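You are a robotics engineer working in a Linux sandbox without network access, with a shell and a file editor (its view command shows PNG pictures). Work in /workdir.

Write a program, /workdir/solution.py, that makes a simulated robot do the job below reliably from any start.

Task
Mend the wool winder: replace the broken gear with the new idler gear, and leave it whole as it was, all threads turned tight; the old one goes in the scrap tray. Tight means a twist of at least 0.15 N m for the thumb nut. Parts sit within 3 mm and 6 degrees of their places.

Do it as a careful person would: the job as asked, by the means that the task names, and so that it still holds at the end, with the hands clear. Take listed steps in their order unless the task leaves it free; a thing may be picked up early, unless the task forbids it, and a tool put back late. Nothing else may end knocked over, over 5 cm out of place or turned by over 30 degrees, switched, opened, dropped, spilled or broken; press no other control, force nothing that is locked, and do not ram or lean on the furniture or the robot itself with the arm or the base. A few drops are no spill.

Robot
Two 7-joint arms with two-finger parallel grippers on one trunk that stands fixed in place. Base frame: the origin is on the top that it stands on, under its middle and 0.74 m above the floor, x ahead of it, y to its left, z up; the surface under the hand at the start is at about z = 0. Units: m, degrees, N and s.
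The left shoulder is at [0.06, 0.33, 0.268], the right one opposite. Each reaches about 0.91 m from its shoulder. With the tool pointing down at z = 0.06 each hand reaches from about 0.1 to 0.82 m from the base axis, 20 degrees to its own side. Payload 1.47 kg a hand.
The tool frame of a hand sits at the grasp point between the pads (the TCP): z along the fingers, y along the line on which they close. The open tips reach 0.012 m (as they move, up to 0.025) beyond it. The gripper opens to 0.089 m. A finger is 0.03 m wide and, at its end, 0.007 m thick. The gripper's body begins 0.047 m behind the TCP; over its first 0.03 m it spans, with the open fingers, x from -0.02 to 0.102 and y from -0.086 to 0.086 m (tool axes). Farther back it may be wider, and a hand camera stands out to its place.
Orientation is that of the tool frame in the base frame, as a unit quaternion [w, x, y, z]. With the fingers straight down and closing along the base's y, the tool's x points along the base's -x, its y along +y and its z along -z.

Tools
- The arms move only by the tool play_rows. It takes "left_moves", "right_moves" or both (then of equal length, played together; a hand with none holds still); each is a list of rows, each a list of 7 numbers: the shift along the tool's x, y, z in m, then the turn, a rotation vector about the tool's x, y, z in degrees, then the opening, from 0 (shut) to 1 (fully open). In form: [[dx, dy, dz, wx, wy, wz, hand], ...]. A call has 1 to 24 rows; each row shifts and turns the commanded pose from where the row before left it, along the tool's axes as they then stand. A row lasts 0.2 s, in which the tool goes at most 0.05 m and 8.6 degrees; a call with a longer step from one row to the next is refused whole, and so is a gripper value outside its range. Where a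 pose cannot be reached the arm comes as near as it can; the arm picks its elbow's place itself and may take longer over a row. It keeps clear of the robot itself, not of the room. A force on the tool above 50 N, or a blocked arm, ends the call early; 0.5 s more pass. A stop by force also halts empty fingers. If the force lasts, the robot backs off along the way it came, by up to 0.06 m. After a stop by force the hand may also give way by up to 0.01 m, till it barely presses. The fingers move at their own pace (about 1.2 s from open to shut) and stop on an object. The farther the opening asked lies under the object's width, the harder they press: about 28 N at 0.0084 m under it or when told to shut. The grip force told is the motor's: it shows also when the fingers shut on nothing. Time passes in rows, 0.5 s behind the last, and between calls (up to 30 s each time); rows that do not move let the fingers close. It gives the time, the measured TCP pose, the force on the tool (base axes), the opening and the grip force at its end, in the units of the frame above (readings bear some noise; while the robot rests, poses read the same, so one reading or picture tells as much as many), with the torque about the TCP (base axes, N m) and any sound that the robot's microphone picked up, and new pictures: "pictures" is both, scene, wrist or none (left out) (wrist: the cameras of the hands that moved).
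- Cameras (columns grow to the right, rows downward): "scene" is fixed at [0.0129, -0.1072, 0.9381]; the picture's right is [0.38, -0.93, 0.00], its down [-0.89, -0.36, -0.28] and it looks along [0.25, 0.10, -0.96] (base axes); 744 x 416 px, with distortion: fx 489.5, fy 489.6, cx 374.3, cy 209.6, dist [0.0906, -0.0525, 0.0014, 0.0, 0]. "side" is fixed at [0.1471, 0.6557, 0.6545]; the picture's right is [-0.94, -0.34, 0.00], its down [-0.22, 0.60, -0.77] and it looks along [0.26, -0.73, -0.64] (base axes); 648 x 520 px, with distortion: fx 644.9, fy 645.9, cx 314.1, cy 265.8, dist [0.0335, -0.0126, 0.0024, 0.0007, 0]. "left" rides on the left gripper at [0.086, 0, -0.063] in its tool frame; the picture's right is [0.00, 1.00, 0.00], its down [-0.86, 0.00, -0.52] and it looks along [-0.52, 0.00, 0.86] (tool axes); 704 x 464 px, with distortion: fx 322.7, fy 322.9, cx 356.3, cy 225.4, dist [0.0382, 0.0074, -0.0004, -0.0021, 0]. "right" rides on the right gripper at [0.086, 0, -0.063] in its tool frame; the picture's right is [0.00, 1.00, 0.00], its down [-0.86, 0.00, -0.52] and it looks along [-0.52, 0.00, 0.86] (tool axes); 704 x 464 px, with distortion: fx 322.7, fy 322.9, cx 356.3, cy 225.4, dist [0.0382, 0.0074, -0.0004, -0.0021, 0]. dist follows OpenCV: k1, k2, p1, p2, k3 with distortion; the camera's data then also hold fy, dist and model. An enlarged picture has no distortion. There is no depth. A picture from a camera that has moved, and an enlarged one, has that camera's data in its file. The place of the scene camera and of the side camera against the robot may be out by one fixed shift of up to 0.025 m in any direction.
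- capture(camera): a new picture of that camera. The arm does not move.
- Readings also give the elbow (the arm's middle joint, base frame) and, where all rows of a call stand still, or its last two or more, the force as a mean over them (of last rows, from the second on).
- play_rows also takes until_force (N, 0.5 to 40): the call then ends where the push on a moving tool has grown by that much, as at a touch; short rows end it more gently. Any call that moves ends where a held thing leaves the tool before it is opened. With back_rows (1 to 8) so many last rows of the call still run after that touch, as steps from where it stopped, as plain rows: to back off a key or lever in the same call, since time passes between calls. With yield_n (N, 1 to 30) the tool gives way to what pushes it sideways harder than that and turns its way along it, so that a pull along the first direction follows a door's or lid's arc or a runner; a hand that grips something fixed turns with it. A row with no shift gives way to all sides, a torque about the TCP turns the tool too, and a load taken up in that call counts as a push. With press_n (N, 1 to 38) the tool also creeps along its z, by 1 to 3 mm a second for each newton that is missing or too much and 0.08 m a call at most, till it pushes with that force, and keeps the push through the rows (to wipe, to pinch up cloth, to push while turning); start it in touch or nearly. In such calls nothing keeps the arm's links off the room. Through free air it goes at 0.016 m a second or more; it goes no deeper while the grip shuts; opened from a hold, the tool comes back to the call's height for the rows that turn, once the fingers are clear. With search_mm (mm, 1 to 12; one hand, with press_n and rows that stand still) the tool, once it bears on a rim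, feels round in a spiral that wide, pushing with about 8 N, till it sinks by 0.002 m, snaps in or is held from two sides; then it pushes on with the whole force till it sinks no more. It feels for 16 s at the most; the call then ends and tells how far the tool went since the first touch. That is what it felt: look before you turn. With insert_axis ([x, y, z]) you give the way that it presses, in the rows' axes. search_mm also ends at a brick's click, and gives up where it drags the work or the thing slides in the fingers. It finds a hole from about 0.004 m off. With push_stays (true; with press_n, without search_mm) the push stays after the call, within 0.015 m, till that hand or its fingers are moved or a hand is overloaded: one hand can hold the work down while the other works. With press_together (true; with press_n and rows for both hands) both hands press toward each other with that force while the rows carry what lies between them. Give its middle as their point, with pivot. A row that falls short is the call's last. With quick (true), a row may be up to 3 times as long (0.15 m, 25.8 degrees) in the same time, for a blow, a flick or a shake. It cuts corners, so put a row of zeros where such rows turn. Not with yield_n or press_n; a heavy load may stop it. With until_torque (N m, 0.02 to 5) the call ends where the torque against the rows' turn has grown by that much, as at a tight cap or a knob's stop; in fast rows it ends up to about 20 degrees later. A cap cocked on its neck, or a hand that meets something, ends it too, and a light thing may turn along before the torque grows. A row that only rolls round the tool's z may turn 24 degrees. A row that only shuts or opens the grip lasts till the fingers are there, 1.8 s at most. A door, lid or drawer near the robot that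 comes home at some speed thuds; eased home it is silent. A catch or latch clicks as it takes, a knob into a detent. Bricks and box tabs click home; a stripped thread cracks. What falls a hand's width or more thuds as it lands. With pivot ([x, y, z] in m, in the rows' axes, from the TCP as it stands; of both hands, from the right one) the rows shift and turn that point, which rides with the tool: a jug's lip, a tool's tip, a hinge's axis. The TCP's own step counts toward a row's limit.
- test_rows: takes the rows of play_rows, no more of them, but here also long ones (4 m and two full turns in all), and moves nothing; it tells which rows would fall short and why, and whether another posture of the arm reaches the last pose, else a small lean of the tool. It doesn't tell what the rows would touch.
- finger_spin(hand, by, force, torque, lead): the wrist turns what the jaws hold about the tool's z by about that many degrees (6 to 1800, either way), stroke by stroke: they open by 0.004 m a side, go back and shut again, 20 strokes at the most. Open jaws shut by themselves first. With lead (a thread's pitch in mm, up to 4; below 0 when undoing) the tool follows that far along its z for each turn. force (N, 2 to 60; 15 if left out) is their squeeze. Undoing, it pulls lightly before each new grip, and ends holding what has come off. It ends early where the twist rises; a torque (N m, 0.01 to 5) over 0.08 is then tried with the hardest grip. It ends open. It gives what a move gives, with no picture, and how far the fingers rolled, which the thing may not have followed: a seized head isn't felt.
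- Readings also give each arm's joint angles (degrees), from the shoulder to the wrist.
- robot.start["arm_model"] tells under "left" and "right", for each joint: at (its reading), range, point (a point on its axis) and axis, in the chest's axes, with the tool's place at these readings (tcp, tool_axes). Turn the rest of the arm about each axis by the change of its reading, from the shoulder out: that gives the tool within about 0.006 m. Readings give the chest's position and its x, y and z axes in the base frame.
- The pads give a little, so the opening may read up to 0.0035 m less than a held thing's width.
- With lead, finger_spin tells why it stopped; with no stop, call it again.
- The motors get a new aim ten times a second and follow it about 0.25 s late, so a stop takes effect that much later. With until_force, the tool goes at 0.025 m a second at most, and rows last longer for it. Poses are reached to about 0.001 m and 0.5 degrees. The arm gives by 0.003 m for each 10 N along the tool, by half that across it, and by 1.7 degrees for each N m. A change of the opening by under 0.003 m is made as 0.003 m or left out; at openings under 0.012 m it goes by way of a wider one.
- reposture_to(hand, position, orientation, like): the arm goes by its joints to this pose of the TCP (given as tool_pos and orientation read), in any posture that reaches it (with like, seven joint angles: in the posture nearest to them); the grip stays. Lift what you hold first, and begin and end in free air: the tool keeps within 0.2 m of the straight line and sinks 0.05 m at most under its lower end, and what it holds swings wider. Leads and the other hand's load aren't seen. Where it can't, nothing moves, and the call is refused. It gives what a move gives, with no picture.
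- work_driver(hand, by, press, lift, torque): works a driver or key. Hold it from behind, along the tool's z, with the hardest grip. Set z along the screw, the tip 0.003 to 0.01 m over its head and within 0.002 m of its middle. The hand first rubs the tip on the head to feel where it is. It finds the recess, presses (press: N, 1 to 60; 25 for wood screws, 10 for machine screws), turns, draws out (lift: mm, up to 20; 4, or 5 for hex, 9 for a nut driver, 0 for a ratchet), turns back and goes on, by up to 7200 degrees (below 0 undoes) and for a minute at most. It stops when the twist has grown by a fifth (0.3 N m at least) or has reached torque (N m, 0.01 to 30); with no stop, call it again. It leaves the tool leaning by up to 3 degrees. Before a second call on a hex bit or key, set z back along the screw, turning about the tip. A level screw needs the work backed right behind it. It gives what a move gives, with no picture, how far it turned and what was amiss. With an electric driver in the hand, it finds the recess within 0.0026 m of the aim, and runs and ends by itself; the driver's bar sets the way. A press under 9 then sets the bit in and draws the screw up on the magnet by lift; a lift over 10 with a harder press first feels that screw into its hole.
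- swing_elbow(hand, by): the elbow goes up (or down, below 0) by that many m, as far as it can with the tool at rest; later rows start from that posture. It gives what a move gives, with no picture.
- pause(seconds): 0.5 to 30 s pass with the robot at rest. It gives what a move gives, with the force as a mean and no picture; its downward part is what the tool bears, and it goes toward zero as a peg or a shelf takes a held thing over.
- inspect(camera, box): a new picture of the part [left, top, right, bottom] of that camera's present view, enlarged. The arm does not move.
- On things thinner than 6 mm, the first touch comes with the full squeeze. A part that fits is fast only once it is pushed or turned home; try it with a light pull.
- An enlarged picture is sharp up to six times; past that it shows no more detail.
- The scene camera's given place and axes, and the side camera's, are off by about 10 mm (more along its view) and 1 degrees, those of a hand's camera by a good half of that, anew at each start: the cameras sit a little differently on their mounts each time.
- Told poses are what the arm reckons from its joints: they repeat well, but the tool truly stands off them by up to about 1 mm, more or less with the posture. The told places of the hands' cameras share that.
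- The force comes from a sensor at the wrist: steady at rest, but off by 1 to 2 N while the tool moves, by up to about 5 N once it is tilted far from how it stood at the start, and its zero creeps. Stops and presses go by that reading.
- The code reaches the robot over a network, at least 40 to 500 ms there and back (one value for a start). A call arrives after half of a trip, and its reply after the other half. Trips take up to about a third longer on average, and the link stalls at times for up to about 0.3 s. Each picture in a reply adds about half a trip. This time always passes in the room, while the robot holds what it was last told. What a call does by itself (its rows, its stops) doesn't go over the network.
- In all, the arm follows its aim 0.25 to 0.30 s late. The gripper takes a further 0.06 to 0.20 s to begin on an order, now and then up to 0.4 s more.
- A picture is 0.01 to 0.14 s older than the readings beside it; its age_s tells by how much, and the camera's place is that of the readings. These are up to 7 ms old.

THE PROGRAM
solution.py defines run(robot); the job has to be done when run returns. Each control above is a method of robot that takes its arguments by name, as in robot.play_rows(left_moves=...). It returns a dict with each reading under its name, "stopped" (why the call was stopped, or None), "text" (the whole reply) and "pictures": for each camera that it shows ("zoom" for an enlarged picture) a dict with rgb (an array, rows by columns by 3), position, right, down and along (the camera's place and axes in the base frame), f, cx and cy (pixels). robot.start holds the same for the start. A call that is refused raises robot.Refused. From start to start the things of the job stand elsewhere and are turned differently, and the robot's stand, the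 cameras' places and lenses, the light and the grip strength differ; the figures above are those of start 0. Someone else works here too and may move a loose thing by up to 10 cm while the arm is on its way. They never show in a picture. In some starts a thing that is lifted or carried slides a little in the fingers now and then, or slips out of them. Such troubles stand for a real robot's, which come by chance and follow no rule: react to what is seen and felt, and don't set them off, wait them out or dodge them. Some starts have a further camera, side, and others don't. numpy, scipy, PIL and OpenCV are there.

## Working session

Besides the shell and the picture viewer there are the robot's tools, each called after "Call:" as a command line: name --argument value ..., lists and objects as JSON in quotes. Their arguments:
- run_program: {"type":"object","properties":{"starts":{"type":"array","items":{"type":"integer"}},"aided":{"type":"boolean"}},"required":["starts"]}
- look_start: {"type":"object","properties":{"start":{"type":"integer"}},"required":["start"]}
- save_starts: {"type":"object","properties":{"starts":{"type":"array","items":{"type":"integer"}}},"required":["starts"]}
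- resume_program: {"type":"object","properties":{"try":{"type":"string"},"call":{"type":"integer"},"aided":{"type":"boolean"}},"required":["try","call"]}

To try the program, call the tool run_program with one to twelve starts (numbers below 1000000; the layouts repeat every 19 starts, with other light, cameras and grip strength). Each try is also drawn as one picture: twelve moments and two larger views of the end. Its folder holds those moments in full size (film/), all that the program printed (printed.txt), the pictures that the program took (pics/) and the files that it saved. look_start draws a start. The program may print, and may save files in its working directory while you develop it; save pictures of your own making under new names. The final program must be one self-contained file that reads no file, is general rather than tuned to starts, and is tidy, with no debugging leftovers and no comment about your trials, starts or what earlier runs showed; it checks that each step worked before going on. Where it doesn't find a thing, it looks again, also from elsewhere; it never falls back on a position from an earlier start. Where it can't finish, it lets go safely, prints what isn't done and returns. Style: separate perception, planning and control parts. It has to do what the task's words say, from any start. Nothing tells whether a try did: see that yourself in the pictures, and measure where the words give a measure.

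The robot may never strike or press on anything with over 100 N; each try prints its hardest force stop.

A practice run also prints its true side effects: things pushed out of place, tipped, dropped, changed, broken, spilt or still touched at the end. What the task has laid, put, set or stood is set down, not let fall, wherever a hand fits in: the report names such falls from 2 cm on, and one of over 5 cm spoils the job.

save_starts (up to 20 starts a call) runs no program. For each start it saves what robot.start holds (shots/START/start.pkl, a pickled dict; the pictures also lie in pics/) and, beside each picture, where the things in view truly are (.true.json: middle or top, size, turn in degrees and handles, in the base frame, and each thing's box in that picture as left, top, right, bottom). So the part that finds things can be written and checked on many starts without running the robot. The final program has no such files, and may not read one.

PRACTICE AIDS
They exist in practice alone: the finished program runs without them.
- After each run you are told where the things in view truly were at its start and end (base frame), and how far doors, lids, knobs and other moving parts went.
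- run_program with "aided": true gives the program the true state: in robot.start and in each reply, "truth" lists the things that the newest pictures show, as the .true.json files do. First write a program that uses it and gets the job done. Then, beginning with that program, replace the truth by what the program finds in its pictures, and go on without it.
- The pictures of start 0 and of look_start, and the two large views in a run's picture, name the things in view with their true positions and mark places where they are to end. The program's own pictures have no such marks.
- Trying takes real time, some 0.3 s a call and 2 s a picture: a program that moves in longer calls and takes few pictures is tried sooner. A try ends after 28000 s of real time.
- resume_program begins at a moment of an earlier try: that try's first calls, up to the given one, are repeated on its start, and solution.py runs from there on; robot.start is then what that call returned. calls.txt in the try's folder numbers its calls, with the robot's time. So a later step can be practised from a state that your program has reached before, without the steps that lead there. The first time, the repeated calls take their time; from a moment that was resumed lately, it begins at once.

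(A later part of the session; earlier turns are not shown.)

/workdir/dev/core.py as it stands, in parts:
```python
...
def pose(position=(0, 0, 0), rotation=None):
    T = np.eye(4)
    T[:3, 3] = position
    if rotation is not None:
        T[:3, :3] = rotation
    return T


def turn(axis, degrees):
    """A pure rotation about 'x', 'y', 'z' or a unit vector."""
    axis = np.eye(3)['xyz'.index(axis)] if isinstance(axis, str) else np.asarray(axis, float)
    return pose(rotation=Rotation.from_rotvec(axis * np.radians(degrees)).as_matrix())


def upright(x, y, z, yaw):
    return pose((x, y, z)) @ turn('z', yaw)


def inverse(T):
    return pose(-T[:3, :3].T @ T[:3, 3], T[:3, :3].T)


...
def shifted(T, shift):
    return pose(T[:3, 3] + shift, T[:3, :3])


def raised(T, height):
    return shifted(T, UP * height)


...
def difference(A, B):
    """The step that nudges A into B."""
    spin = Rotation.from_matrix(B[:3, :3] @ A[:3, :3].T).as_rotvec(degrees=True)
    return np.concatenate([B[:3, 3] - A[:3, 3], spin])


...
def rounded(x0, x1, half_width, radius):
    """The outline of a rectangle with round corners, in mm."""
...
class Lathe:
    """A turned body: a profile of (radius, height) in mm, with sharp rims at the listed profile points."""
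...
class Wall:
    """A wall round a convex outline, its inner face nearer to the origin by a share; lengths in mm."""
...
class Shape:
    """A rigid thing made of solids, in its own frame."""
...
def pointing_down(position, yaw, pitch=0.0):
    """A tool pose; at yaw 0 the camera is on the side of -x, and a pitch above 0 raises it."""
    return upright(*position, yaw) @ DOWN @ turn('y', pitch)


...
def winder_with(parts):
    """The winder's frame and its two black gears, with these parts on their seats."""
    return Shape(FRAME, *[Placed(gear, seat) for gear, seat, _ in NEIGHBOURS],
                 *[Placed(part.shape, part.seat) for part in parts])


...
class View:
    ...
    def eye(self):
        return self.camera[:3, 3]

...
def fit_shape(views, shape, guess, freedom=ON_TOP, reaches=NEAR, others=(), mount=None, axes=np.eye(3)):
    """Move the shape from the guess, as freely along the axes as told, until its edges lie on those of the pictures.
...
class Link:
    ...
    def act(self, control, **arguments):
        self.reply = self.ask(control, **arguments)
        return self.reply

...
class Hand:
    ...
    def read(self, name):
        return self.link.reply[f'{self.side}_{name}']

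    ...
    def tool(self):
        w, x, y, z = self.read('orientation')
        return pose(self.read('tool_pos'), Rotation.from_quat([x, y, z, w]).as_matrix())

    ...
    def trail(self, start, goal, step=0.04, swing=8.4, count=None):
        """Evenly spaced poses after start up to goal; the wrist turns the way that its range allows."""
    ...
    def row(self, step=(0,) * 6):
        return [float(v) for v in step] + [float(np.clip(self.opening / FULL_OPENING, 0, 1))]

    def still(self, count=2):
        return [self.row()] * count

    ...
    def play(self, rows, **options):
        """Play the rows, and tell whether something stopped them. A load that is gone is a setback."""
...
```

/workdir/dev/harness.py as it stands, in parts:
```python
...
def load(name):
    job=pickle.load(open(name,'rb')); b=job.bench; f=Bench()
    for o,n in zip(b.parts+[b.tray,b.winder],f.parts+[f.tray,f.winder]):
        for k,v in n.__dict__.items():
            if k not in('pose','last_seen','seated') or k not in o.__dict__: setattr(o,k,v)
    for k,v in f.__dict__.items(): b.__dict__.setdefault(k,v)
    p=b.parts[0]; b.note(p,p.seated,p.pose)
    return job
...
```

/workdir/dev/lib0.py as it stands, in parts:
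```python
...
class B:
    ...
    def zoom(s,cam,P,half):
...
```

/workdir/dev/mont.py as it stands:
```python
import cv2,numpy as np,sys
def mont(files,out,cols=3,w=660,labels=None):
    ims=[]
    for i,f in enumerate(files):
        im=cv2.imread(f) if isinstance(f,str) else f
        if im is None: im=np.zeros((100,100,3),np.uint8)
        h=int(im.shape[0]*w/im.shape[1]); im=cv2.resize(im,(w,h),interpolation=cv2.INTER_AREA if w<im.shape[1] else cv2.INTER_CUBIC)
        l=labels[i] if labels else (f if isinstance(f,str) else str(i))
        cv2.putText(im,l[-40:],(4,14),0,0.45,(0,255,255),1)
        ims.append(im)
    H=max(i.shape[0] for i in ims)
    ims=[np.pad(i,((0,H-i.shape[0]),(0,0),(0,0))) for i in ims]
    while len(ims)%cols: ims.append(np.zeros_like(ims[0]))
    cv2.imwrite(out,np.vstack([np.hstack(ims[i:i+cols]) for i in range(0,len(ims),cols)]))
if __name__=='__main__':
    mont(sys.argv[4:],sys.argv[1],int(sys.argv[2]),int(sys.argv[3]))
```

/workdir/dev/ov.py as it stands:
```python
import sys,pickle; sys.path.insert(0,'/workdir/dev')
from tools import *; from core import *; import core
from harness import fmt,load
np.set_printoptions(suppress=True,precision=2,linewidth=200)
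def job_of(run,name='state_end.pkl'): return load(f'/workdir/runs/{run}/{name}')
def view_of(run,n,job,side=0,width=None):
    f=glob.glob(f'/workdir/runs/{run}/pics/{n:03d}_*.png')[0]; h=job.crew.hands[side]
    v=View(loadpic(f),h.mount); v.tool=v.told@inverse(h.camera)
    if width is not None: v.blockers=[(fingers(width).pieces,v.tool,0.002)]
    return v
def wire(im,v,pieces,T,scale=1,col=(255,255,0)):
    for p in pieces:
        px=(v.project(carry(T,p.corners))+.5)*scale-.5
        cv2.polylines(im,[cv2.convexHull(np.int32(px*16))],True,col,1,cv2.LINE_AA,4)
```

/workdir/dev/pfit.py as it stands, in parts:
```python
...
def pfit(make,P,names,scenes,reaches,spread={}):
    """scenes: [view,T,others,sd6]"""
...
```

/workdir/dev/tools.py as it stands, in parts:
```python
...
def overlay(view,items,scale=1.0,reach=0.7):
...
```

```bash
cd /workdir; cut -c1-250 runs/019_start0/log.txt | awk 'NR<26 || NR>60' | head -125 | sed 's/lay_aside\///; s/take\/take_off/toff/'
```

```text
=== step 2 take off the crank call 40 real 0 cpu 0
#41 75s toff/set_opening r (174.50 9.20 130.10 | -0.6 -0.2 -90.3) F [ 0.   0.1 -0.1] Tz 0.000 w 37.9/0 j3 -11 j7 -16
#42 78s toff/travel/go r (364.00 45.80 145.80 | 0.1 -0.1 -90.3) F [-0.1  0.  -0.1] Tz 0.000 w 37.9/0 j3 -20 j7 -41
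#43 toff/sight_winder/look inspect right [158, 78, 540, 329]
    fit winder (364.04 -3.25 0.41 | 0.0 -0.0 90.0) score 0.89 n 848 mount 
#44 80s toff/come_down/go r (363.40 44.30 135.20 | 0.1 -0.1 -89.8) F [ 0.   0.  -0.2] Tz 0.000 w 37.9/0 j3 -20 j7 -42
#45 83s toff/come_down/go r (364.60 45.50 85.20 | 0.1 -0.1 -89.8) F [0.1 0.1 0. ] Tz 0.000 w 37.9/0 j3 -21 j7 -45
#46 84s toff/close_on/set_opening r (364.50 45.50 85.30 | 0.2 -0.0 -89.8) F [ 0.1 -0.1  0.1] Tz 0.010 w 22.0/26 j3 -21 j7 -45
#47 87s toff/go r (364.50 45.60 105.20 | 0.2 -0.0 -89.8) F [-0.1 -0.2 -0.3] Tz 0.000 w 22.0/26 j3 -22 j7 -44 heard: pop
#48 set_down/first_in_reach/reaches test_rows every row is in reach
#49 90s set_down/travel/go r (258.30 66.50 67.60 | 0.0 0.0 -90.0) F [ 0.  -0.3 -0.2] Tz 0.010 w 22.0/26 j3 -15 j7 -30
#50 set_down/lower_onto/sight_load/look inspect right [171, 196, 510, 420]
    rec crank OK (257.94 65.78 41.28 | 0.1 0.1 90.5) d [-0.27 -0.26  0.57 -0.15 -0.09  0.69] score 0.87 n 174 tint 0.43 mid [257.85  79.37  60.5 ] TRUE [259.  80.  59.] yaw -90.0 tilt 0
#51 93s set_down/lower_onto/go r (258.30 66.80 31.30 | -0.2 0.4 -90.5) F [-0.2 -0.1 -0.1] Tz 0.010 w 22.0/26 j3 -16 j7 -33
#52 95s set_down/lower_onto/feel_down r (258.50 66.90 27.80 | -0.2 0.4 -90.5) F [-0.1  0.1  0.2] Tz 0.010 w 22.0/26 j3 -16 j7 -34 TOUCH
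#53 96s set_down/lower_onto/let_go/set_opening r (258.50 66.80 27.70 | -0.2 0.4 -90.5) F [-0.2 -0.1 -0.1] Tz 0.010 w 31.2/0 j3 -16 j7 -34
#54 98s set_down/lower_onto/let_go/go r (258.10 67.20 87.60 | 0.1 0.2 -90.5) F [-0.2 -0.1 -0.1] Tz 0.000 w 31.2/0 j3 -18 j7 -29
=== step 3 take off the thumb nut call 54 real 36 cpu 1
#55 99s toff/set_opening r (258.10 67.20 87.70 | 0.1 0.2 -90.5) F [-0.2 -0.1 -0.1] Tz 0.000 w 40.0/0 j3 -18 j7 -29
#56 102s toff/travel/go r (363.80 -3.10 129.40 | 0.0 0.3 -89.8) F [-0.2  0.1 -0.2] Tz 0.010 w 40.0/0 j3 -24 j7 -45
#57 toff/sight_winder/look inspect right [159, 78, 541, 329]
    fit winder (363.90 -3.49 0.35 | -0.1 0.0 90.0) score 0.87 n 821 mount 
#58 104s toff/come_down/go r (363.70 -3.50 119.00 | -0.3 -0.3 -90.0) F [-0.2 -0.1  0. ] Tz 0.010 w 40.0/0 j3 -23 j7 -45
#59 107s toff/come_down/go r (364.30 -3.10 70.80 | 0.6 -0.1 -90.3) F [-0.2  0.  -0.2] Tz 0.010 w 40.0/0 j3 -25 j7 -48
#60 109s toff/unscrew r (363.90 -3.30 70.60 | 0.2 0.3 -135.3) F [-0.1 -0.1 -0.1] Tz 0.010 w 33.2/0 j3 -29 j7 -4
#96 233s toff/unscrew r (363.90 -3.40 76.70 | 0.1 -0.1 -135.0) F [0.  0.  0.1] Tz -0.010 w 33.6/0 j3 -2 j7 2
#97 236s toff/unscrew r (364.90 -3.80 75.00 | 0.4 0.0 -44.7) F [ 4.7  2.2 -4.7] Tz 0.020 w 23.2/25 j3 9 j7 -86
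#98 239s toff/unscrew r (363.60 -4.10 76.70 | -0.0 0.3 -135.0) F [ 0.2 -0.1 -0.1] Tz 0.000 w 33.6/0 j3 2 j7 2
#99 243s toff/unscrew r (364.70 -3.20 75.70 | 0.0 -0.1 -44.9) F [ 1.4  1.5 -5.3] Tz -0.010 w 23.2/25 j3 12 j7 -86
#100 246s toff/unscrew r (364.30 -3.00 77.60 | -0.0 -0.1 -135.1) F [-0.1  0.   0. ] Tz 0.010 w 33.6/0 j3 4 j7 3
#101 250s toff/unscrew r (364.90 -3.90 75.70 | 0.2 -0.3 -44.5) F [ 4.7 -0.3 -2.7] Tz -0.020 w 23.2/25 j3 14 j7 -85
#102 253s toff/unscrew r (364.00 -3.70 77.00 | 0.3 0.0 -134.9) F [0.  0.1 0. ] Tz -0.020 w 33.6/0 j3 7 j7 4
#103 257s toff/unscrew r (364.70 -3.50 76.10 | 0.2 -0.4 -44.7) F [ 3.9 -0.1 -2.7] Tz -0.000 w 23.2/25 j3 17 j7 -84
#104 260s toff/unscrew r (363.20 -3.30 77.00 | 0.3 0.0 -135.0) F [ 0.  -0.1  0. ] Tz 0.010 w 33.6/0 j3 9 j7 4
#105 264s toff/unscrew r (364.90 -3.70 76.20 | 0.2 0.2 -44.7) F [ 3.3  1.6 -3.1] Tz 0.010 w 23.2/25 j3 19 j7 -85
#106 267s toff/unscrew r (364.00 -3.30 77.40 | 0.0 0.1 -134.7) F [-0.2  0.1  0.2] Tz 0.000 w 33.6/0 j3 11 j7 4
#107 271s toff/unscrew r (364.70 -4.00 77.50 | 0.3 -0.0 -44.8) F [ 3.1 -1.3 -1.1] Tz 0.000 w 23.2/25 j3 21 j7 -84
#108 273s toff/go r (364.00 -3.50 105.20 | 0.2 0.1 -45.0) F [ 0.3 -0.1 -0.6] Tz -0.010 w 23.2/26 j3 22 j7 -85
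#109 set_down/first_in_reach/reaches test_rows every row is in reach
#110 276s set_down/travel/go r (257.30 -42.90 68.50 | -0.1 -0.2 -89.8) F [ 0.1 -0.1 -0.5] Tz 0.000 w 23.2/25 j3 28 j7 -38
#111 set_down/lower_onto/sight_load/look inspect right [253, 272, 439, 394]
    rec thumb nut OK (257.04 -39.96 41.93 | 0.1 -1.0 90.2) d [-0.22  3.06  2.43  1.21 -0.01 -0.  ] score 0.68 n 122 tint 0.93 mid [257.04 -40.08  48.88] TRUE [258. -41.  47.] yaw -133.0 tilt 0
#112 280s set_down/lower_onto/go r (258.40 -44.00 32.30 | 0.0 -0.6 -90.3) F [ 0.2  0.  -0.5] Tz 0.000 w 23.2/26 j3 28 j7 -32
#113 281s set_down/lower_onto/feel_down r (258.10 -44.10 29.40 | 0.2 -1.1 -90.3) F [ 0.4  0.1 -0.3] Tz 0.000 w 23.2/25 j3 28 j7 -30 TOUCH
#114 283s set_down/lower_onto/let_go/set_opening r (258.00 -44.10 29.40 | 0.2 -1.2 -90.3) F [ 0.1 -0.1  0. ] Tz 0.000 w 32.3/0 j3 28 j7 -30
#115 284s set_down/lower_onto/let_go/go r (258.70 -43.90 89.80 | 0.1 -1.1 -90.2) F [ 0.1 -0.1 -0.2] Tz -0.010 w 32.3/0 j3 28 j7 -39
=== step 4 take off the bridge plate call 115 real 372 cpu 2
#116 286s toff/set_opening r (258.90 -43.90 89.70 | 0.1 -1.1 -90.2) F [ 0.2  0.  -0.3] Tz 0.000 w 48.4/0 j3 28 j7 -39
#117 288s toff/travel/go r (364.00 9.10 118.30 | -0.2 -0.0 -90.2) F [0.1 0.  0.1] Tz 0.000 w 48.4/0 j3 24 j7 -39
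#118 toff/sight_winder/look inspect right [39, 0, 662, 411]
    fit winder (363.71 -3.16 0.40 | -0.1 0.0 90.0) score 0.89 n 800 mount 
#119 290s toff/come_down/go r (363.20 9.10 108.60 | -0.2 -0.0 -90.2) F [ 0.3  0.1 -0.3] Tz 0.000 w 48.4/0 j3 24 j7 -38
#120 293s toff/come_down/go r (363.60 8.80 59.80 | 0.2 0.1 -89.7) F [0.1 0.2 0. ] Tz 0.000 w 48.4/0 j3 22 j7 -35
#121 295s toff/close_on/set_opening r (363.60 8.80 59.90 | 0.2 0.1 -89.7) F [-0.1 -0.1  0.2] Tz -0.030 w 32.1/28 j3 23 j7 -35
#122 298s toff/go r (363.80 8.90 104.10 | 0.2 0.1 -89.7) F [ 0.  -0.1 -1.3] Tz 0.000 w 32.1/28 j3 24 j7 -38
#123 set_down/first_in_reach/reaches test_rows every row is in reach
#124 304s set_down/travel/go r (412.60 -210.50 67.80 | 0.3 0.3 -179.5) F [ 0.  -0.1 -1.3] Tz 0.010 w 32.1/28 j3 18 j7 18
#125 set_down/lower_onto/sight_load/look inspect right [0, 0, 704, 464]
    rec bridge plate OK (399.76 -210.73 40.76 | -0.2 0.2 0.3) d [-1.02 -0.12  0.51 -0.    0.43  0.1 ] score 0.82 n 266 tint 0.95 mid [ 411.78 -210.67   45.11] TRUE [ 413. -210.   44.] yaw -180.0 tilt 0
#126 307s set_down/lower_onto/go r (415.00 -209.50 32.00 | 0.2 0.6 179.9) F [-0.3 -0.1 -1.2] Tz 0.010 w 32.1/28 j3 17 j7 22
#127 309s set_down/lower_onto/feel_down r (415.20 -209.30 28.90 | 0.2 0.5 179.9) F [ 0.1  0.  -0.5] Tz -0.010 w 32.1/28 j3 17 j7 23 TOUCH
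#128 310s set_down/lower_onto/let_go/set_opening r (415.20 -209.30 28.90 | 0.2 0.5 179.9) F [-0.1 -0.1 -0.2] Tz 0.000 w 41.6/0 j3 17 j7 23
#129 312s set_down/lower_onto/let_go/go r (414.70 -209.50 89.00 | 0.2 0.5 179.9) F [ 0.  -0.4  0. ] Tz -0.010 w 41.6/0 j3 18 j7 18
=== step 5 put the broken gear in the scrap tray call 129 real 419 cpu 2
#130 313s scrap/toff/set_opening r (414.80 -209.40 89.10 | 0.2 0.5 179.9) F [-0.1 -0.2 -0.1] Tz -0.010 w 65.7/0 j3 18 j7 18
#131 318s scrap/toff/travel/go r (363.60 -3.00 103.70 | -0.2 0.1 -89.8) F [-0.1 -0.3 -0.2] Tz 0.000 w 65.7/0 j3 21 j7 -41
#132 scrap/toff/sight_winder/look inspect right [158, 78, 544, 332]
    fit winder (364.02 -3.35 0.60 | -0.1 0.1 90.1) score 0.89 n 694 mount 
#133 320s scrap/toff/come_down/go r (363.90 -3.60 93.50 | 0.3 -0.3 -89.8) F [-0.1 -0.3 -0.2] Tz 0.010 w 65.7/0 j3 21 j7 -39
#134 323s scrap/toff/come_down/go r (363.60 -3.10 43.80 | 0.2 0.2 -90.0) F [-0.2 -0.2 -0.2] Tz 0.000 w 65.7/0 j3 20 j7 -36
#135 324s scrap/toff/close_on/set_opening r (364.60 -2.80 44.10 | 0.2 0.2 -90.0) F [-0.5  0.   0.7] Tz 0.010 w 49.6/25 j3 20 j7 -36
#136 328s scrap/toff/go r (364.50 -2.80 100.40 | 0.2 0.2 -90.0) F [ 0.1  0.  -0.4] Tz -0.010 w 49.6/25 j3 22 j7 -40
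#137 scrap/first_in_reach/reaches test_rows every row is in reach
#138 332s scrap/travel/go r (223.20 -189.00 89.60 | 0.1 -0.1 -120.7) F [ 0.2  0.2 -0.6] Tz 0.000 w 49.6/25 j3 16 j7 -28
#139 scrap/confirm/measure/look inspect right [96, 33, 611, 372]
    rec scrap tray NO (224.37 -190.34 0.00 | 0.0 -0.0 14.6) d [ 0.39 -1.02  0.   -0.    0.   -0.07] score 0.44 n 243 tint 0.69 mid [ 224.37 -190.34    9.  ] TRUE [ 225. -190.    9.] yaw -75.0 tilt 0
#140 scrap/confirm/look capture right 
    cand scrap tray [(0.66, 225, -192, 0, 15, 0), (0.31, 71, -306, 0, 82, 0)] 0.1s
#141 scrap/confirm/spot/measure/look inspect right [104, 38, 613, 374]
    rec scrap tray NO (224.38 -190.34 0.00 | -0.0 -0.0 14.6) d [-0.49  1.37  0.   -0.   -0.   -0.38] score 0.47 n 243 tint 0.69 mid [ 224.38 -190.34    9.  ] TRUE [ 225. -190.    9.] yaw -75.0 tilt 0
#142 scrap/confirm/spot/measure/look inspect right [131, 308, 367, 464]
    rec scrap tray NO (73.28 -310.18 0.00 | -0.0 0.0 82.5) d [ 2.41 -3.79  0.   -0.   -0.   -0.05] score 0.11 n 74 tint 0.65 mid [  73.28 -310.18    9.  ] TRUE [ 225. -190.    9.] yaw -75.0 tilt 0
#143 340s scrap/find/calibrate/travel/go r (271.20 -521.00 398.90 | -0.2 0.1 -179.5) F [ 0.2  0.1 -0.3] Tz 0.000 w 49.6/25 j3 -25 j7 -22
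#144 345s scrap/find/calibrate/travel/go l (242.50 -18.40 346.10 | -0.0 -0.1 7.3) F [ 0.1 -0.1  0. ] Tz 0.000 w 88.8/0 j3 35 j7 -121
#145 347s scrap/find/calibrate/travel/go l (242.50 -18.60 319.40 | -0.0 -0.1 7.5) F [-0.4  0.   0.3] Tz -0.010 w 88.8/0 j3 36 j7 -122
#146 scrap/find/calibrate/look capture left 
#147 351s scrap/find/calibrate/travel/go l (379.10 -122.90 318.50 | 0.2 -0.0 97.3) F [-0.4  0.   0.4] Tz -0.010 w 88.8/0 j3 42 j7 -20
#148 scrap/find/calibrate/look capture left 
#149 355s scrap/find/calibrate/travel/go l (485.40 2.70 319.60 | 0.2 -0.0 -177.3) F [-0.1 -0.1  0.4] Tz -0.010 w 88.8/0 j3 26 j7 44
#150 scrap/find/calibrate/look capture left 
#151 359s scrap/find/calibrate/travel/go l (390.40 116.30 319.70 | 0.2 0.1 -102.8) F [-0.5 -0.3  0. ] Tz 0.000 w 88.8/0 j3 21 j7 104
#152 scrap/find/calibrate/look capture left 
    fit winder (365.14 -3.31 0.00 | 0.0 -0.0 90.0) score 0.42 n 4002 mount [ 0.33 -3.07  3.73 -0.24 -0.27 -0.29]
PRINT Setback: the left camera's views of the winder don't agree.
#153 365s scrap/find/calibrate/travel/go l (272.00 8.90 319.70 | 0.3 -0.2 57.1) F [-0.1  0.3  0.2] Tz 0.000 w 88.8/0 j3 10 j7 -70
#154 368s scrap/find/calibrate/travel/go l (243.30 -17.90 319.50 | 0.4 0.1 7.3) F [-0.3  0.   0. ] Tz -0.010 w 88.8/0 j3 9 j7 -113
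#155 scrap/find/calibrate/look capture left 
#156 372s scrap/find/calibrate/travel/go l (378.90 -123.80 319.10 | 0.2 -0.1 97.2) F [-0.6  0.2  0.1] Tz 0.000 w 88.8/0 j3 9 j7 -26
#157 scrap/find/calibrate/look capture left 
#158 376s scrap/find/calibrate/travel/go l (485.10 2.80 318.40 | 0.3 0.2 -177.5) F [-0.4 -0.2  0.2] Tz 0.000 w 88.8/0 j3 -4 j7 40
#159 scrap/find/calibrate/look capture left 
#160 380s scrap/find/calibrate/travel/go l (390.90 116.30 319.20 | -0.2 0.3 -102.8) F [-0.2  0.3  0.2] Tz -0.010 w 88.8/0 j3 -6 j7 112
#161 scrap/find/calibrate/look capture left 
    fit winder (365.75 -2.49 0.00 | 0.0 -0.0 89.9) score 0.41 n 3996 mount [ 1.11 -3.77 -2.46 -0.46 -0.37 -0.28]
PRINT Setback: the left camera's views of the winder don't agree.
#162 387s scrap/find/calibrate/travel/go l (272.50 8.50 319.50 | -0.3 0.2 57.4) F [0.  0.3 0.4] Tz 0.000 w 88.8/0 j3 -15 j7 -61
#163 390s scrap/find/calibrate/travel/go l (242.60 -18.80 319.50 | -0.2 0.1 7.2) F [0.  0.2 0.1] Tz -0.010 w 88.8/0 j3 -19 j7 -105
#164 scrap/find/calibrate/look capture left 
#165 394s scrap/find/calibrate/travel/go l (380.20 -122.20 319.50 | 0.0 0.0 97.5) F [-0.3  0.   0.3] Tz 0.000 w 88.8/0 j3 -26 j7 -32
#166 scrap/find/calibrate/look capture left 
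#167 398s scrap/find/calibrate/travel/go l (485.50 1.90 319.40 | 0.1 -0.0 -177.5) F [-0.5 -0.1  0. ] Tz -0.010 w 88.8/0 j3 -41 j7 33
#168 scrap/find/calibrate/look capture left 
#169 402s scrap/find/calibrate/travel/go l (390.00 116.40 318.80 | -0.1 0.1 -102.6) F [-0.4 -0.1  0.2] Tz -0.010 w 88.8/0 j3 -34 j7 121
#170 scrap/find/calibrate/look capture left 
    fit winder (365.02 -3.52 0.00 | 0.0 -0.0 90.0) score 0.41 n 3961 mount [-1.16 -1.67  5.2  -0.04 -0.05 -0.16]
PRINT Setback: the left camera's views of the winder don't agree.
#171 408s scrap/find/calibrate/travel/go l (272.20 8.30 318.30 | -0.3 0.0 57.1) F [-0.3  0.3  0.3] Tz -0.010 w 88.8/0 j3 -51 j7 -43
#172 411s scrap/find/calibrate/travel/go l (243.40 -18.40 318.40 | -0.1 0.0 7.5) F [-0.4 -0.1  0.2] Tz -0.010 w 88.8/0 j3 -56 j7 -82
#173 scrap/find/calibrate/look capture left 
#174 416s scrap/find/calibrate/travel/go l (379.00 -123.20 319.00 | -0.0 -0.2 97.3) F [-0.4  0.3  0.2] Tz 0.000 w 88.8/0 j3 -45 j7 -37
#175 scrap/find/calibrate/look capture left 
#176 420s scrap/find/calibrate/travel/go l (484.80 2.50 319.40 | 0.2 -0.0 -177.7) F [-0.5  0.   0. ] Tz -0.010 w 88.8/0 j3 -63 j7 27
#177 scrap/find/calibrate/look capture left 
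#178 424s scrap/find/calibrate/travel/go l (390.30 115.70 319.60 | 0.2 0.4 -102.3) F [-0.5  0.   0.4] Tz 0.000 w 88.8/0 j3 -48 j7 129
#179 scrap/find/calibrate/look capture left 
```

```bash
cd /workdir/dev; ls ../runs/019_start0/pics/*.png | sed 's/.*\///' | tr '\n' ' '; cat > t11.py <<'E'
from ov import *
from mont import mont
run='019_start0'; job=job_of(run); Pt=job.bench.parts
fs=sorted(glob.glob(f'/workdir/runs/{run}/pics/*zoom.png')); ns=[int(f.split('/')[-1][:3]) for f in fs]
out=[]
v=view_of(run,ns[3],job,0,0.023); T=upright(.25704,-.03996,.04193,90); out.append(overlay(v,[(NUT,T)],1))
v=view_of(run,ns[5],job,0,0.032); T=upright(.39976,-.21073,.04076,0.3); out.append(overlay(v,[(PLATE,T)],1))
v=view_of(run,ns[7],job,0,0.05); T=upright(.22437,-.19034,0,14.6); out.append(overlay(v,[(TRAY,T)],1))
ls=[int(f.split('/')[-1][:3]) for f in sorted(glob.glob(f'/workdir/runs/{run}/pics/*left.png'))]
for n in [n for n in ls if n>50][:3]:
    v=view_of(run,n,job,1,0.0888); out.append(overlay(v,[(job.bench.winder.shape,job.bench.winder.pose)],2)[200:700,300:1100])
mont(out,'/workdir/dev/m.png',3,660)
E
python3 t11.py
```

```text
056_zoom.png 065_zoom.png 074_zoom.png 144_zoom.png 152_zoom.png 160_zoom.png 167_zoom.png 175_zoom.png 176_right.png 177_zoom.png 178_zoom.png 183_left.png 185_left.png 187_left.png 189_left.png 193_left.png 195_left.png 197_left.png 199_left.png 203_left.png 205_left.png 207_left.png 209_left.png 213_left.png 215_left.png 217_left.png 219_left.png 223_left.png 225_left.png 227_left.png 229_left.png 
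```

View /workdir/dev/m.png

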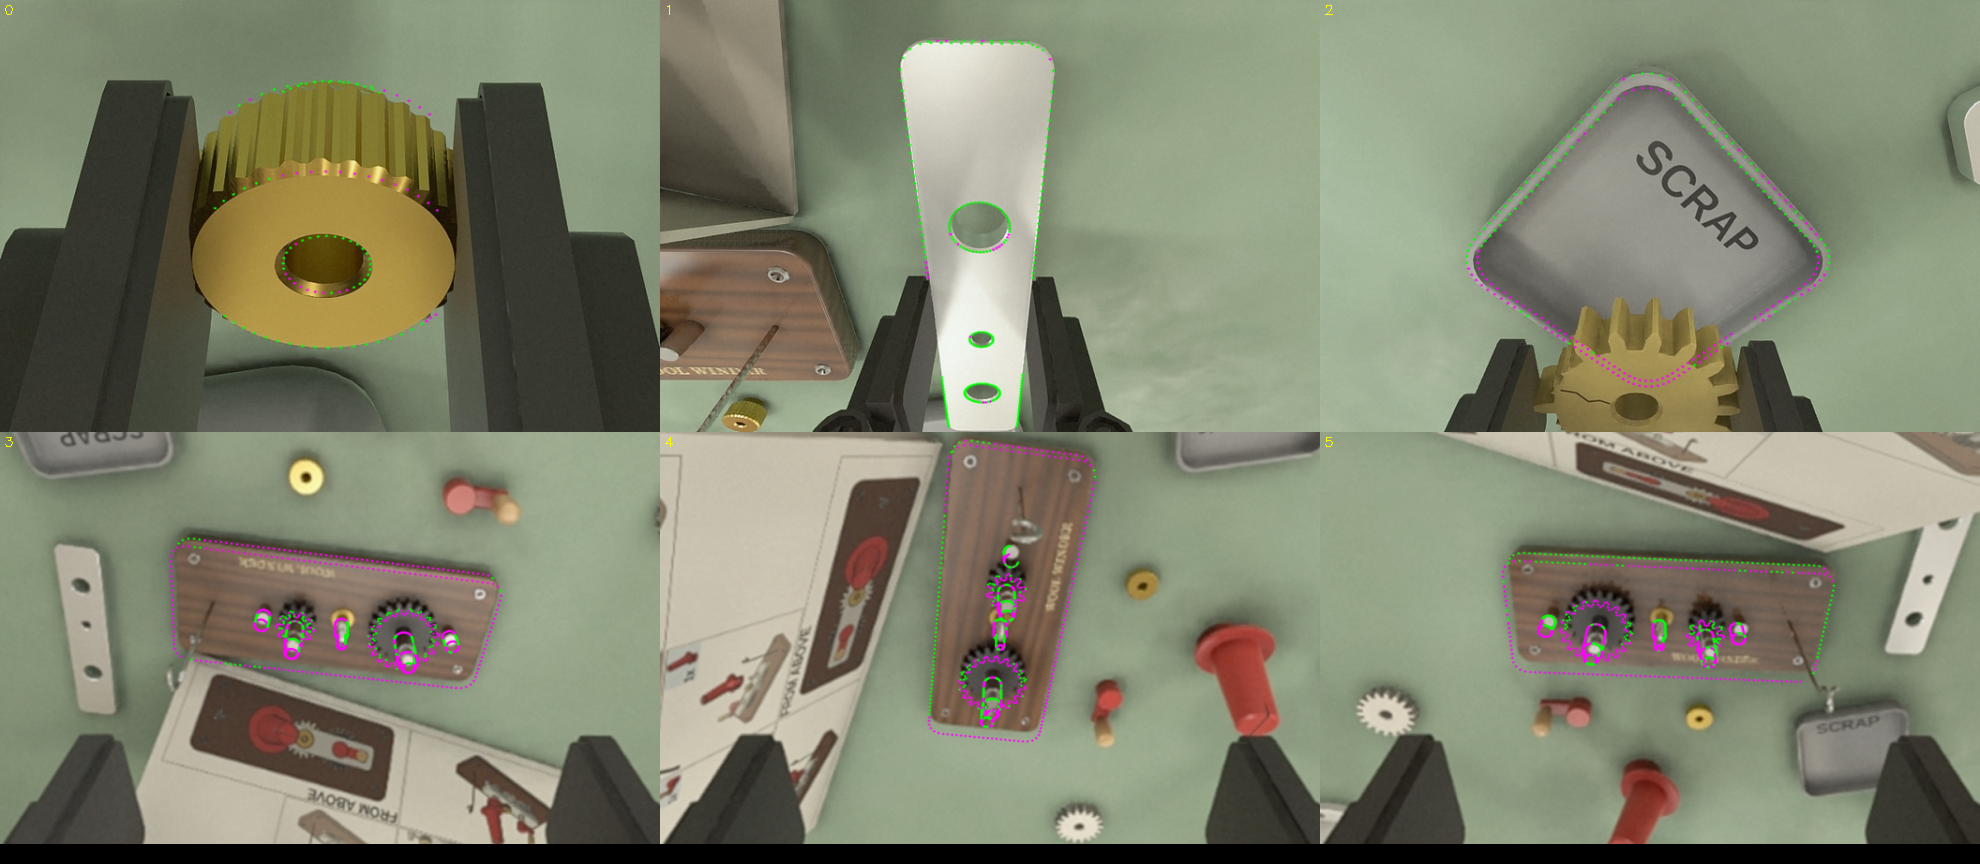

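```bash
cd /workdir; cat > solution.py <<'E'
import sys; sys.path.insert(0,'/workdir/dev')
from core import *
np.set_printoptions(suppress=True,precision=2,linewidth=200)
def run(robot):
    import harness
    job=harness.load('/workdir/runs/018_start0/state02.pkl'); job.crew.link.robot=robot
    h=job.crew.hands[0]; f=open('log.txt','w')
    cmd=h.tool
    def go(goal,tag,step=0.04,still=1):
        nonlocal cmd
        poses=[cmd]+h.trail(cmd,goal,step); cmd=goal
        h.play([h.row(difference(np.eye(4),inverse(a)@b)) for a,b in zip(poses,poses[1:])]+h.still(still))
        print(tag,difference(cmd,h.tool)*[1e3,1e3,1e3,1,1,1],file=f)
    def rest():
        h.play(h.still(2)); print('   rest',difference(cmd,h.tool)*[1e3,1e3,1e3,1,1,1],file=f)
    A=pointing_down((0.3,0.1,0.25),-90)
    go(A,'far'); rest()
    go(raised(A,-0.01),'10 down'); rest()
    go(raised(A,-0.06),'50 slow',0.005); rest()
    go(shifted(cmd,[0.0005,0,-0.003]),'3 down +.5'); rest()
    go(shifted(cmd,[0,0.0005,-0.003]),'3 down +.5y'); 
    for k in range(3): go(shifted(cmd,[0.0004,0,0]),'+.4x')
    go(raised(cmd,-0.01),'10 slow',0.002)
    for k in range(2):
        go(cmd@turn('z',45),'roll'); go(cmd@turn('z',-45),'roll back')
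    go(pointing_down((0.36,-0.2,0.2),-150),'far'); go(A,'far'); go(raised(A,-0.06),'60 down'); go(raised(A,-0.08),'20 slow',0.002); rest()
    print(h.read('elbow'),h.read('joint angles'),file=f)
    t=h.link.reply['t']; h.link.act('swing_elbow',hand='right',by=0.1); print(h.link.reply['t']-t,h.read('elbow'),h.read('joint angles'),h.link.reply['text'][-150:],difference(cmd,h.tool)*[1e3,1e3,1e3,1,1,1],file=f)
E
```

```text
(no output)
```

Call:
resume_program --try "018_start0" --call 40 --aided true

```text
start 0: the program ran to its end; ended at 116 s after 23 calls; force stops 0; side effects: none; picture: runs/020_start0/film.png
truly, at the start (base frame, m): drive gear middle [0.365, 0.045, 0.043], turned -90.0 degrees; spindle gear middle [0.365, -0.039, 0.042], turned -90.0 degrees; idler gear middle [0.249, 0.238, 0.006], turned 18.0 degrees; bridge plate middle [0.365, 0.009, 0.036], turned -90.0 degrees; thumb nut middle [0.365, -0.003, 0.048], turned -90.0 degrees; crank middle [0.365, 0.059, 0.077], turned -90.0 degrees; winding cone middle [0.365, -0.043, 0.104], turned -90.0 degrees; broken gear middle [0.365, -0.003, 0.024], turned -90.0 degrees; dish top [0.225, -0.19, 0.004], turned -75.0 degrees; wool winder leaflet middle [0.567, 0.053, 0.133], turned -104.0 degrees; finial middle [0.355, 0.34, 0.015], turned -180.0 degrees; scrap tray middle [0.225, -0.19, 0.009], turned -75.0 degrees; padded arm middle [0.272, 0.404, 0.007], turned -93.0 degrees; bust section middle [0.408, 0.45, 0.04], turned -100.0 degrees
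truly, at the end (base frame, m): drive gear middle [0.365, 0.045, 0.043], turned -90.0 degrees; spindle gear middle [0.365, -0.039, 0.042], turned -90.0 degrees; idler gear middle [0.249, 0.238, 0.006], turned 18.0 degrees; bridge plate middle [0.365, 0.009, 0.036], turned -90.0 degrees; thumb nut middle [0.365, -0.003, 0.048], turned -90.0 degrees; crank middle [0.365, 0.059, 0.077], turned -90.0 degrees; winding cone middle [0.175, 0.002, 0.048], turned -90.0 degrees; broken gear middle [0.365, -0.003, 0.024], turned -90.0 degrees; dish top [0.225, -0.19, 0.004], turned -75.0 degrees; wool winder leaflet middle [0.567, 0.053, 0.133], turned -104.0 degrees; finial middle [0.355, 0.34, 0.015], turned -180.0 degrees; scrap tray middle [0.225, -0.19, 0.009], turned -75.0 degrees; padded arm middle [0.272, 0.404, 0.007], turned -93.0 degrees; bust section middle [0.408, 0.45, 0.04], turned -100.0 degrees; padded arm middle [0.273, 0.484, 0.007], turned -86.0 degrees; dress form foot middle [0.335, 0.6, 0.013], turned -90.0 degrees
```

```bash
cd /workdir; cat runs/020_start0/log.txt
```

```text
far [ 0.6  -0.8   0.3   0.   -0.16 -0.16]
   rest [ 0.1  -0.7   0.3   0.08 -0.24 -0.16]
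10 down [ 0.6  -0.4   0.4   0.   -0.16 -0.16]
   rest [ 0.6  -0.4   0.5   0.08 -0.24 -0.16]
50 slow [ 0.2  -0.7   0.    0.   -0.16 -0.16]
   rest [ 0.3  -0.7   0.2   0.08 -0.24 -0.16]
3 down +.5 [ 0.5  -0.3   0.8   0.08 -0.24 -0.16]
   rest [ 0.4  -0.3   0.8   0.08 -0.24 -0.16]
3 down +.5y [ 0.4  -0.7   0.5   0.   -0.16 -0.16]
+.4x [ 0.   -0.6   0.7   0.08 -0.24 -0.16]
+.4x [ 0.7  -0.3   0.6   0.08 -0.24 -0.16]
+.4x [ 0.2  -0.4   0.6   0.08 -0.24 -0.16]
10 slow [ 0.1  -0.3   0.    0.08 -0.24 -0.16]
roll [ 0.1  -0.4  -0.2  -0.11 -0.04  0.03]
roll back [ 0.   -0.7  -0.1   0.08 -0.24 -0.08]
roll [ 0.   -0.6  -0.3   0.04 -0.11  0.03]
roll back [-0.1  -0.5  -0.4   0.08 -0.24 -0.08]
far [-1.   -0.8   0.5  -0.05 -0.25 -0.2 ]
far [-0.7   0.   -0.1  -0.32 -0.16 -0.  ]
60 down [ 0.   -0.6   0.7  -0.24 -0.24 -0.08]
20 slow [ 0.5   0.1   0.8  -0.24 -0.24 -0.08]
   rest [ 0.5   0.1   0.9  -0.24 -0.24 -0.08]
[0.097, -0.2448, 0.551] [73.5, 8.1, -13.1, 117.2, 1.9, 55.1, -30.4]
1.2000000000000028 [0.097, -0.2448, 0.551] [73.5, 8.1, -13.1, 117.2, 1.9, 55.1, -30.4] reach, approached as far as the arm can: row 1
chest position: [-0.0, -0.0001, 0.2681]
chest axes: [[1.0, 0.0, 0.0], [0.0, 1.0, 0.0], [0.0, 0.0, 1.0]] [ 0.5   0.1   0.9  -0.24 -0.24 -0.08]
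```

```bash
cd /workdir/dev; cat > t12.py <<'E'
from pfit import *
run='019_start0'; job=job_of(run); Pt=job.bench.parts; h=job.crew.hands[0]
h.mount.step=np.array([3.4e-3,-6.15e-3,13.4e-3,-0.69,0.03,-0.29])
def nut(P): return Shape(Lathe([(7.7,0),(7.7,P['z0']),(P['r'],P['z0']),(P['r'],P['z1']),(P['rt'],P['h']),(P['ri'],P['h'])],(0,2,4,5)))
P=dict(z0=4.6,r=11.8,z1=13.2,rt=11.2,h=13.9,ri=4.1)
W=upright(.364,-.003,0,90); sc=[]
for r,n,w,k in(('018_start0',37,0.051,0),('018_start0',55,0.038,1),(run,74,0.04,2),('013_start0',24,0.0888,0)):
    v=view_of(r,n,job,0,w); others=winder_with(Pt[k:2]+Pt[3:5])
    f=fit_shape([v],winder_with(Pt[k:5]),W,(.002,.002,.002,.2,.2,.4)); print(fmt(f.pose),f.score)
    sc.append([v,f.pose@Pt[2].seat,[(others,f.pose)],np.array([1e-4,1e-4,1e-4,.2,.2,.1])])
v=view_of(run,144,job,0,0.023); sc.append([v,upright(.257,-.0405,.0409,90),[],np.array([1e-3,1e-3,1e-3,1,.3,.1])])
P,Ts=pfit(nut,P,list(P),sc,(1,1,.7,.7,.5,.5))
out=[overlay(sc[i][0],[(nut(P),Ts[i])],1,0.5) for i in (2,4)]
def tray(P): return Shape(Wall(rounded(-P['a'],P['a'],P['a'],P['c']),P['s']/100,0,P['h']))
P=dict(a=50,c=14,s=6,h=18); sc=[]
for r,n in(('018_start0',28),(run,175)):
    v=view_of(r,n,job,0,0.05); v.blockers+=[(IDLER.pieces,v.tool@inverse(Pt[4].grip),0.006)] if r==run else []
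    sc.append([v,upright(.2242,-.19,0,14.6),[],np.array([1e-3,1e-3,5e-4,.1,.1,1])])
P,Ts=pfit(tray,P,list(P),sc,(1.5,1,1,.7,.7),dict(h=0.2))
out+=[overlay(s[0],[(tray(P),T)],1,0.7) for s,T in zip(sc,Ts)]
mont(out,'/workdir/dev/m.png',4,490)
E
python3 t12.py
```

```text
(363.69 -3.01 -0.38 | 0.1 0.0 90.0) 0.91745657
(363.91 -3.57 -0.73 | 0.0 -0.0 90.0) 0.8950157
(363.86 -3.81 -0.67 | -0.1 0.0 90.0) 0.87093526
(363.34 -3.48 -0.80 | 0.1 0.0 89.7) 0.89175934
score 0.8962751
{'z0': 4.72, 'r': 12.17, 'z1': 12.76, 'rt': 11.26, 'h': 13.92, 'ri': 4.15}
[[ 0.01  0.04 -0.02 -0.04 -0.    0.  ]
 [-0.   -0.02  0.02  0.02  0.   -0.  ]
 [ 0.07 -0.03  0.02  0.01  0.04 -0.  ]
 [-0.02  0.04 -0.07 -0.01 -0.01  0.  ]
 [-0.29  0.06 -0.05  0.59  0.02  0.  ]]
score 0.7383277
{'a': 49.99, 'c': 13.58, 's': 5.92, 'h': 18.06}
[[-0.48  0.72 -0.15  0.    0.    0.12]
 [-0.14  0.27  0.5  -0.01 -0.01 -0.01]]
```

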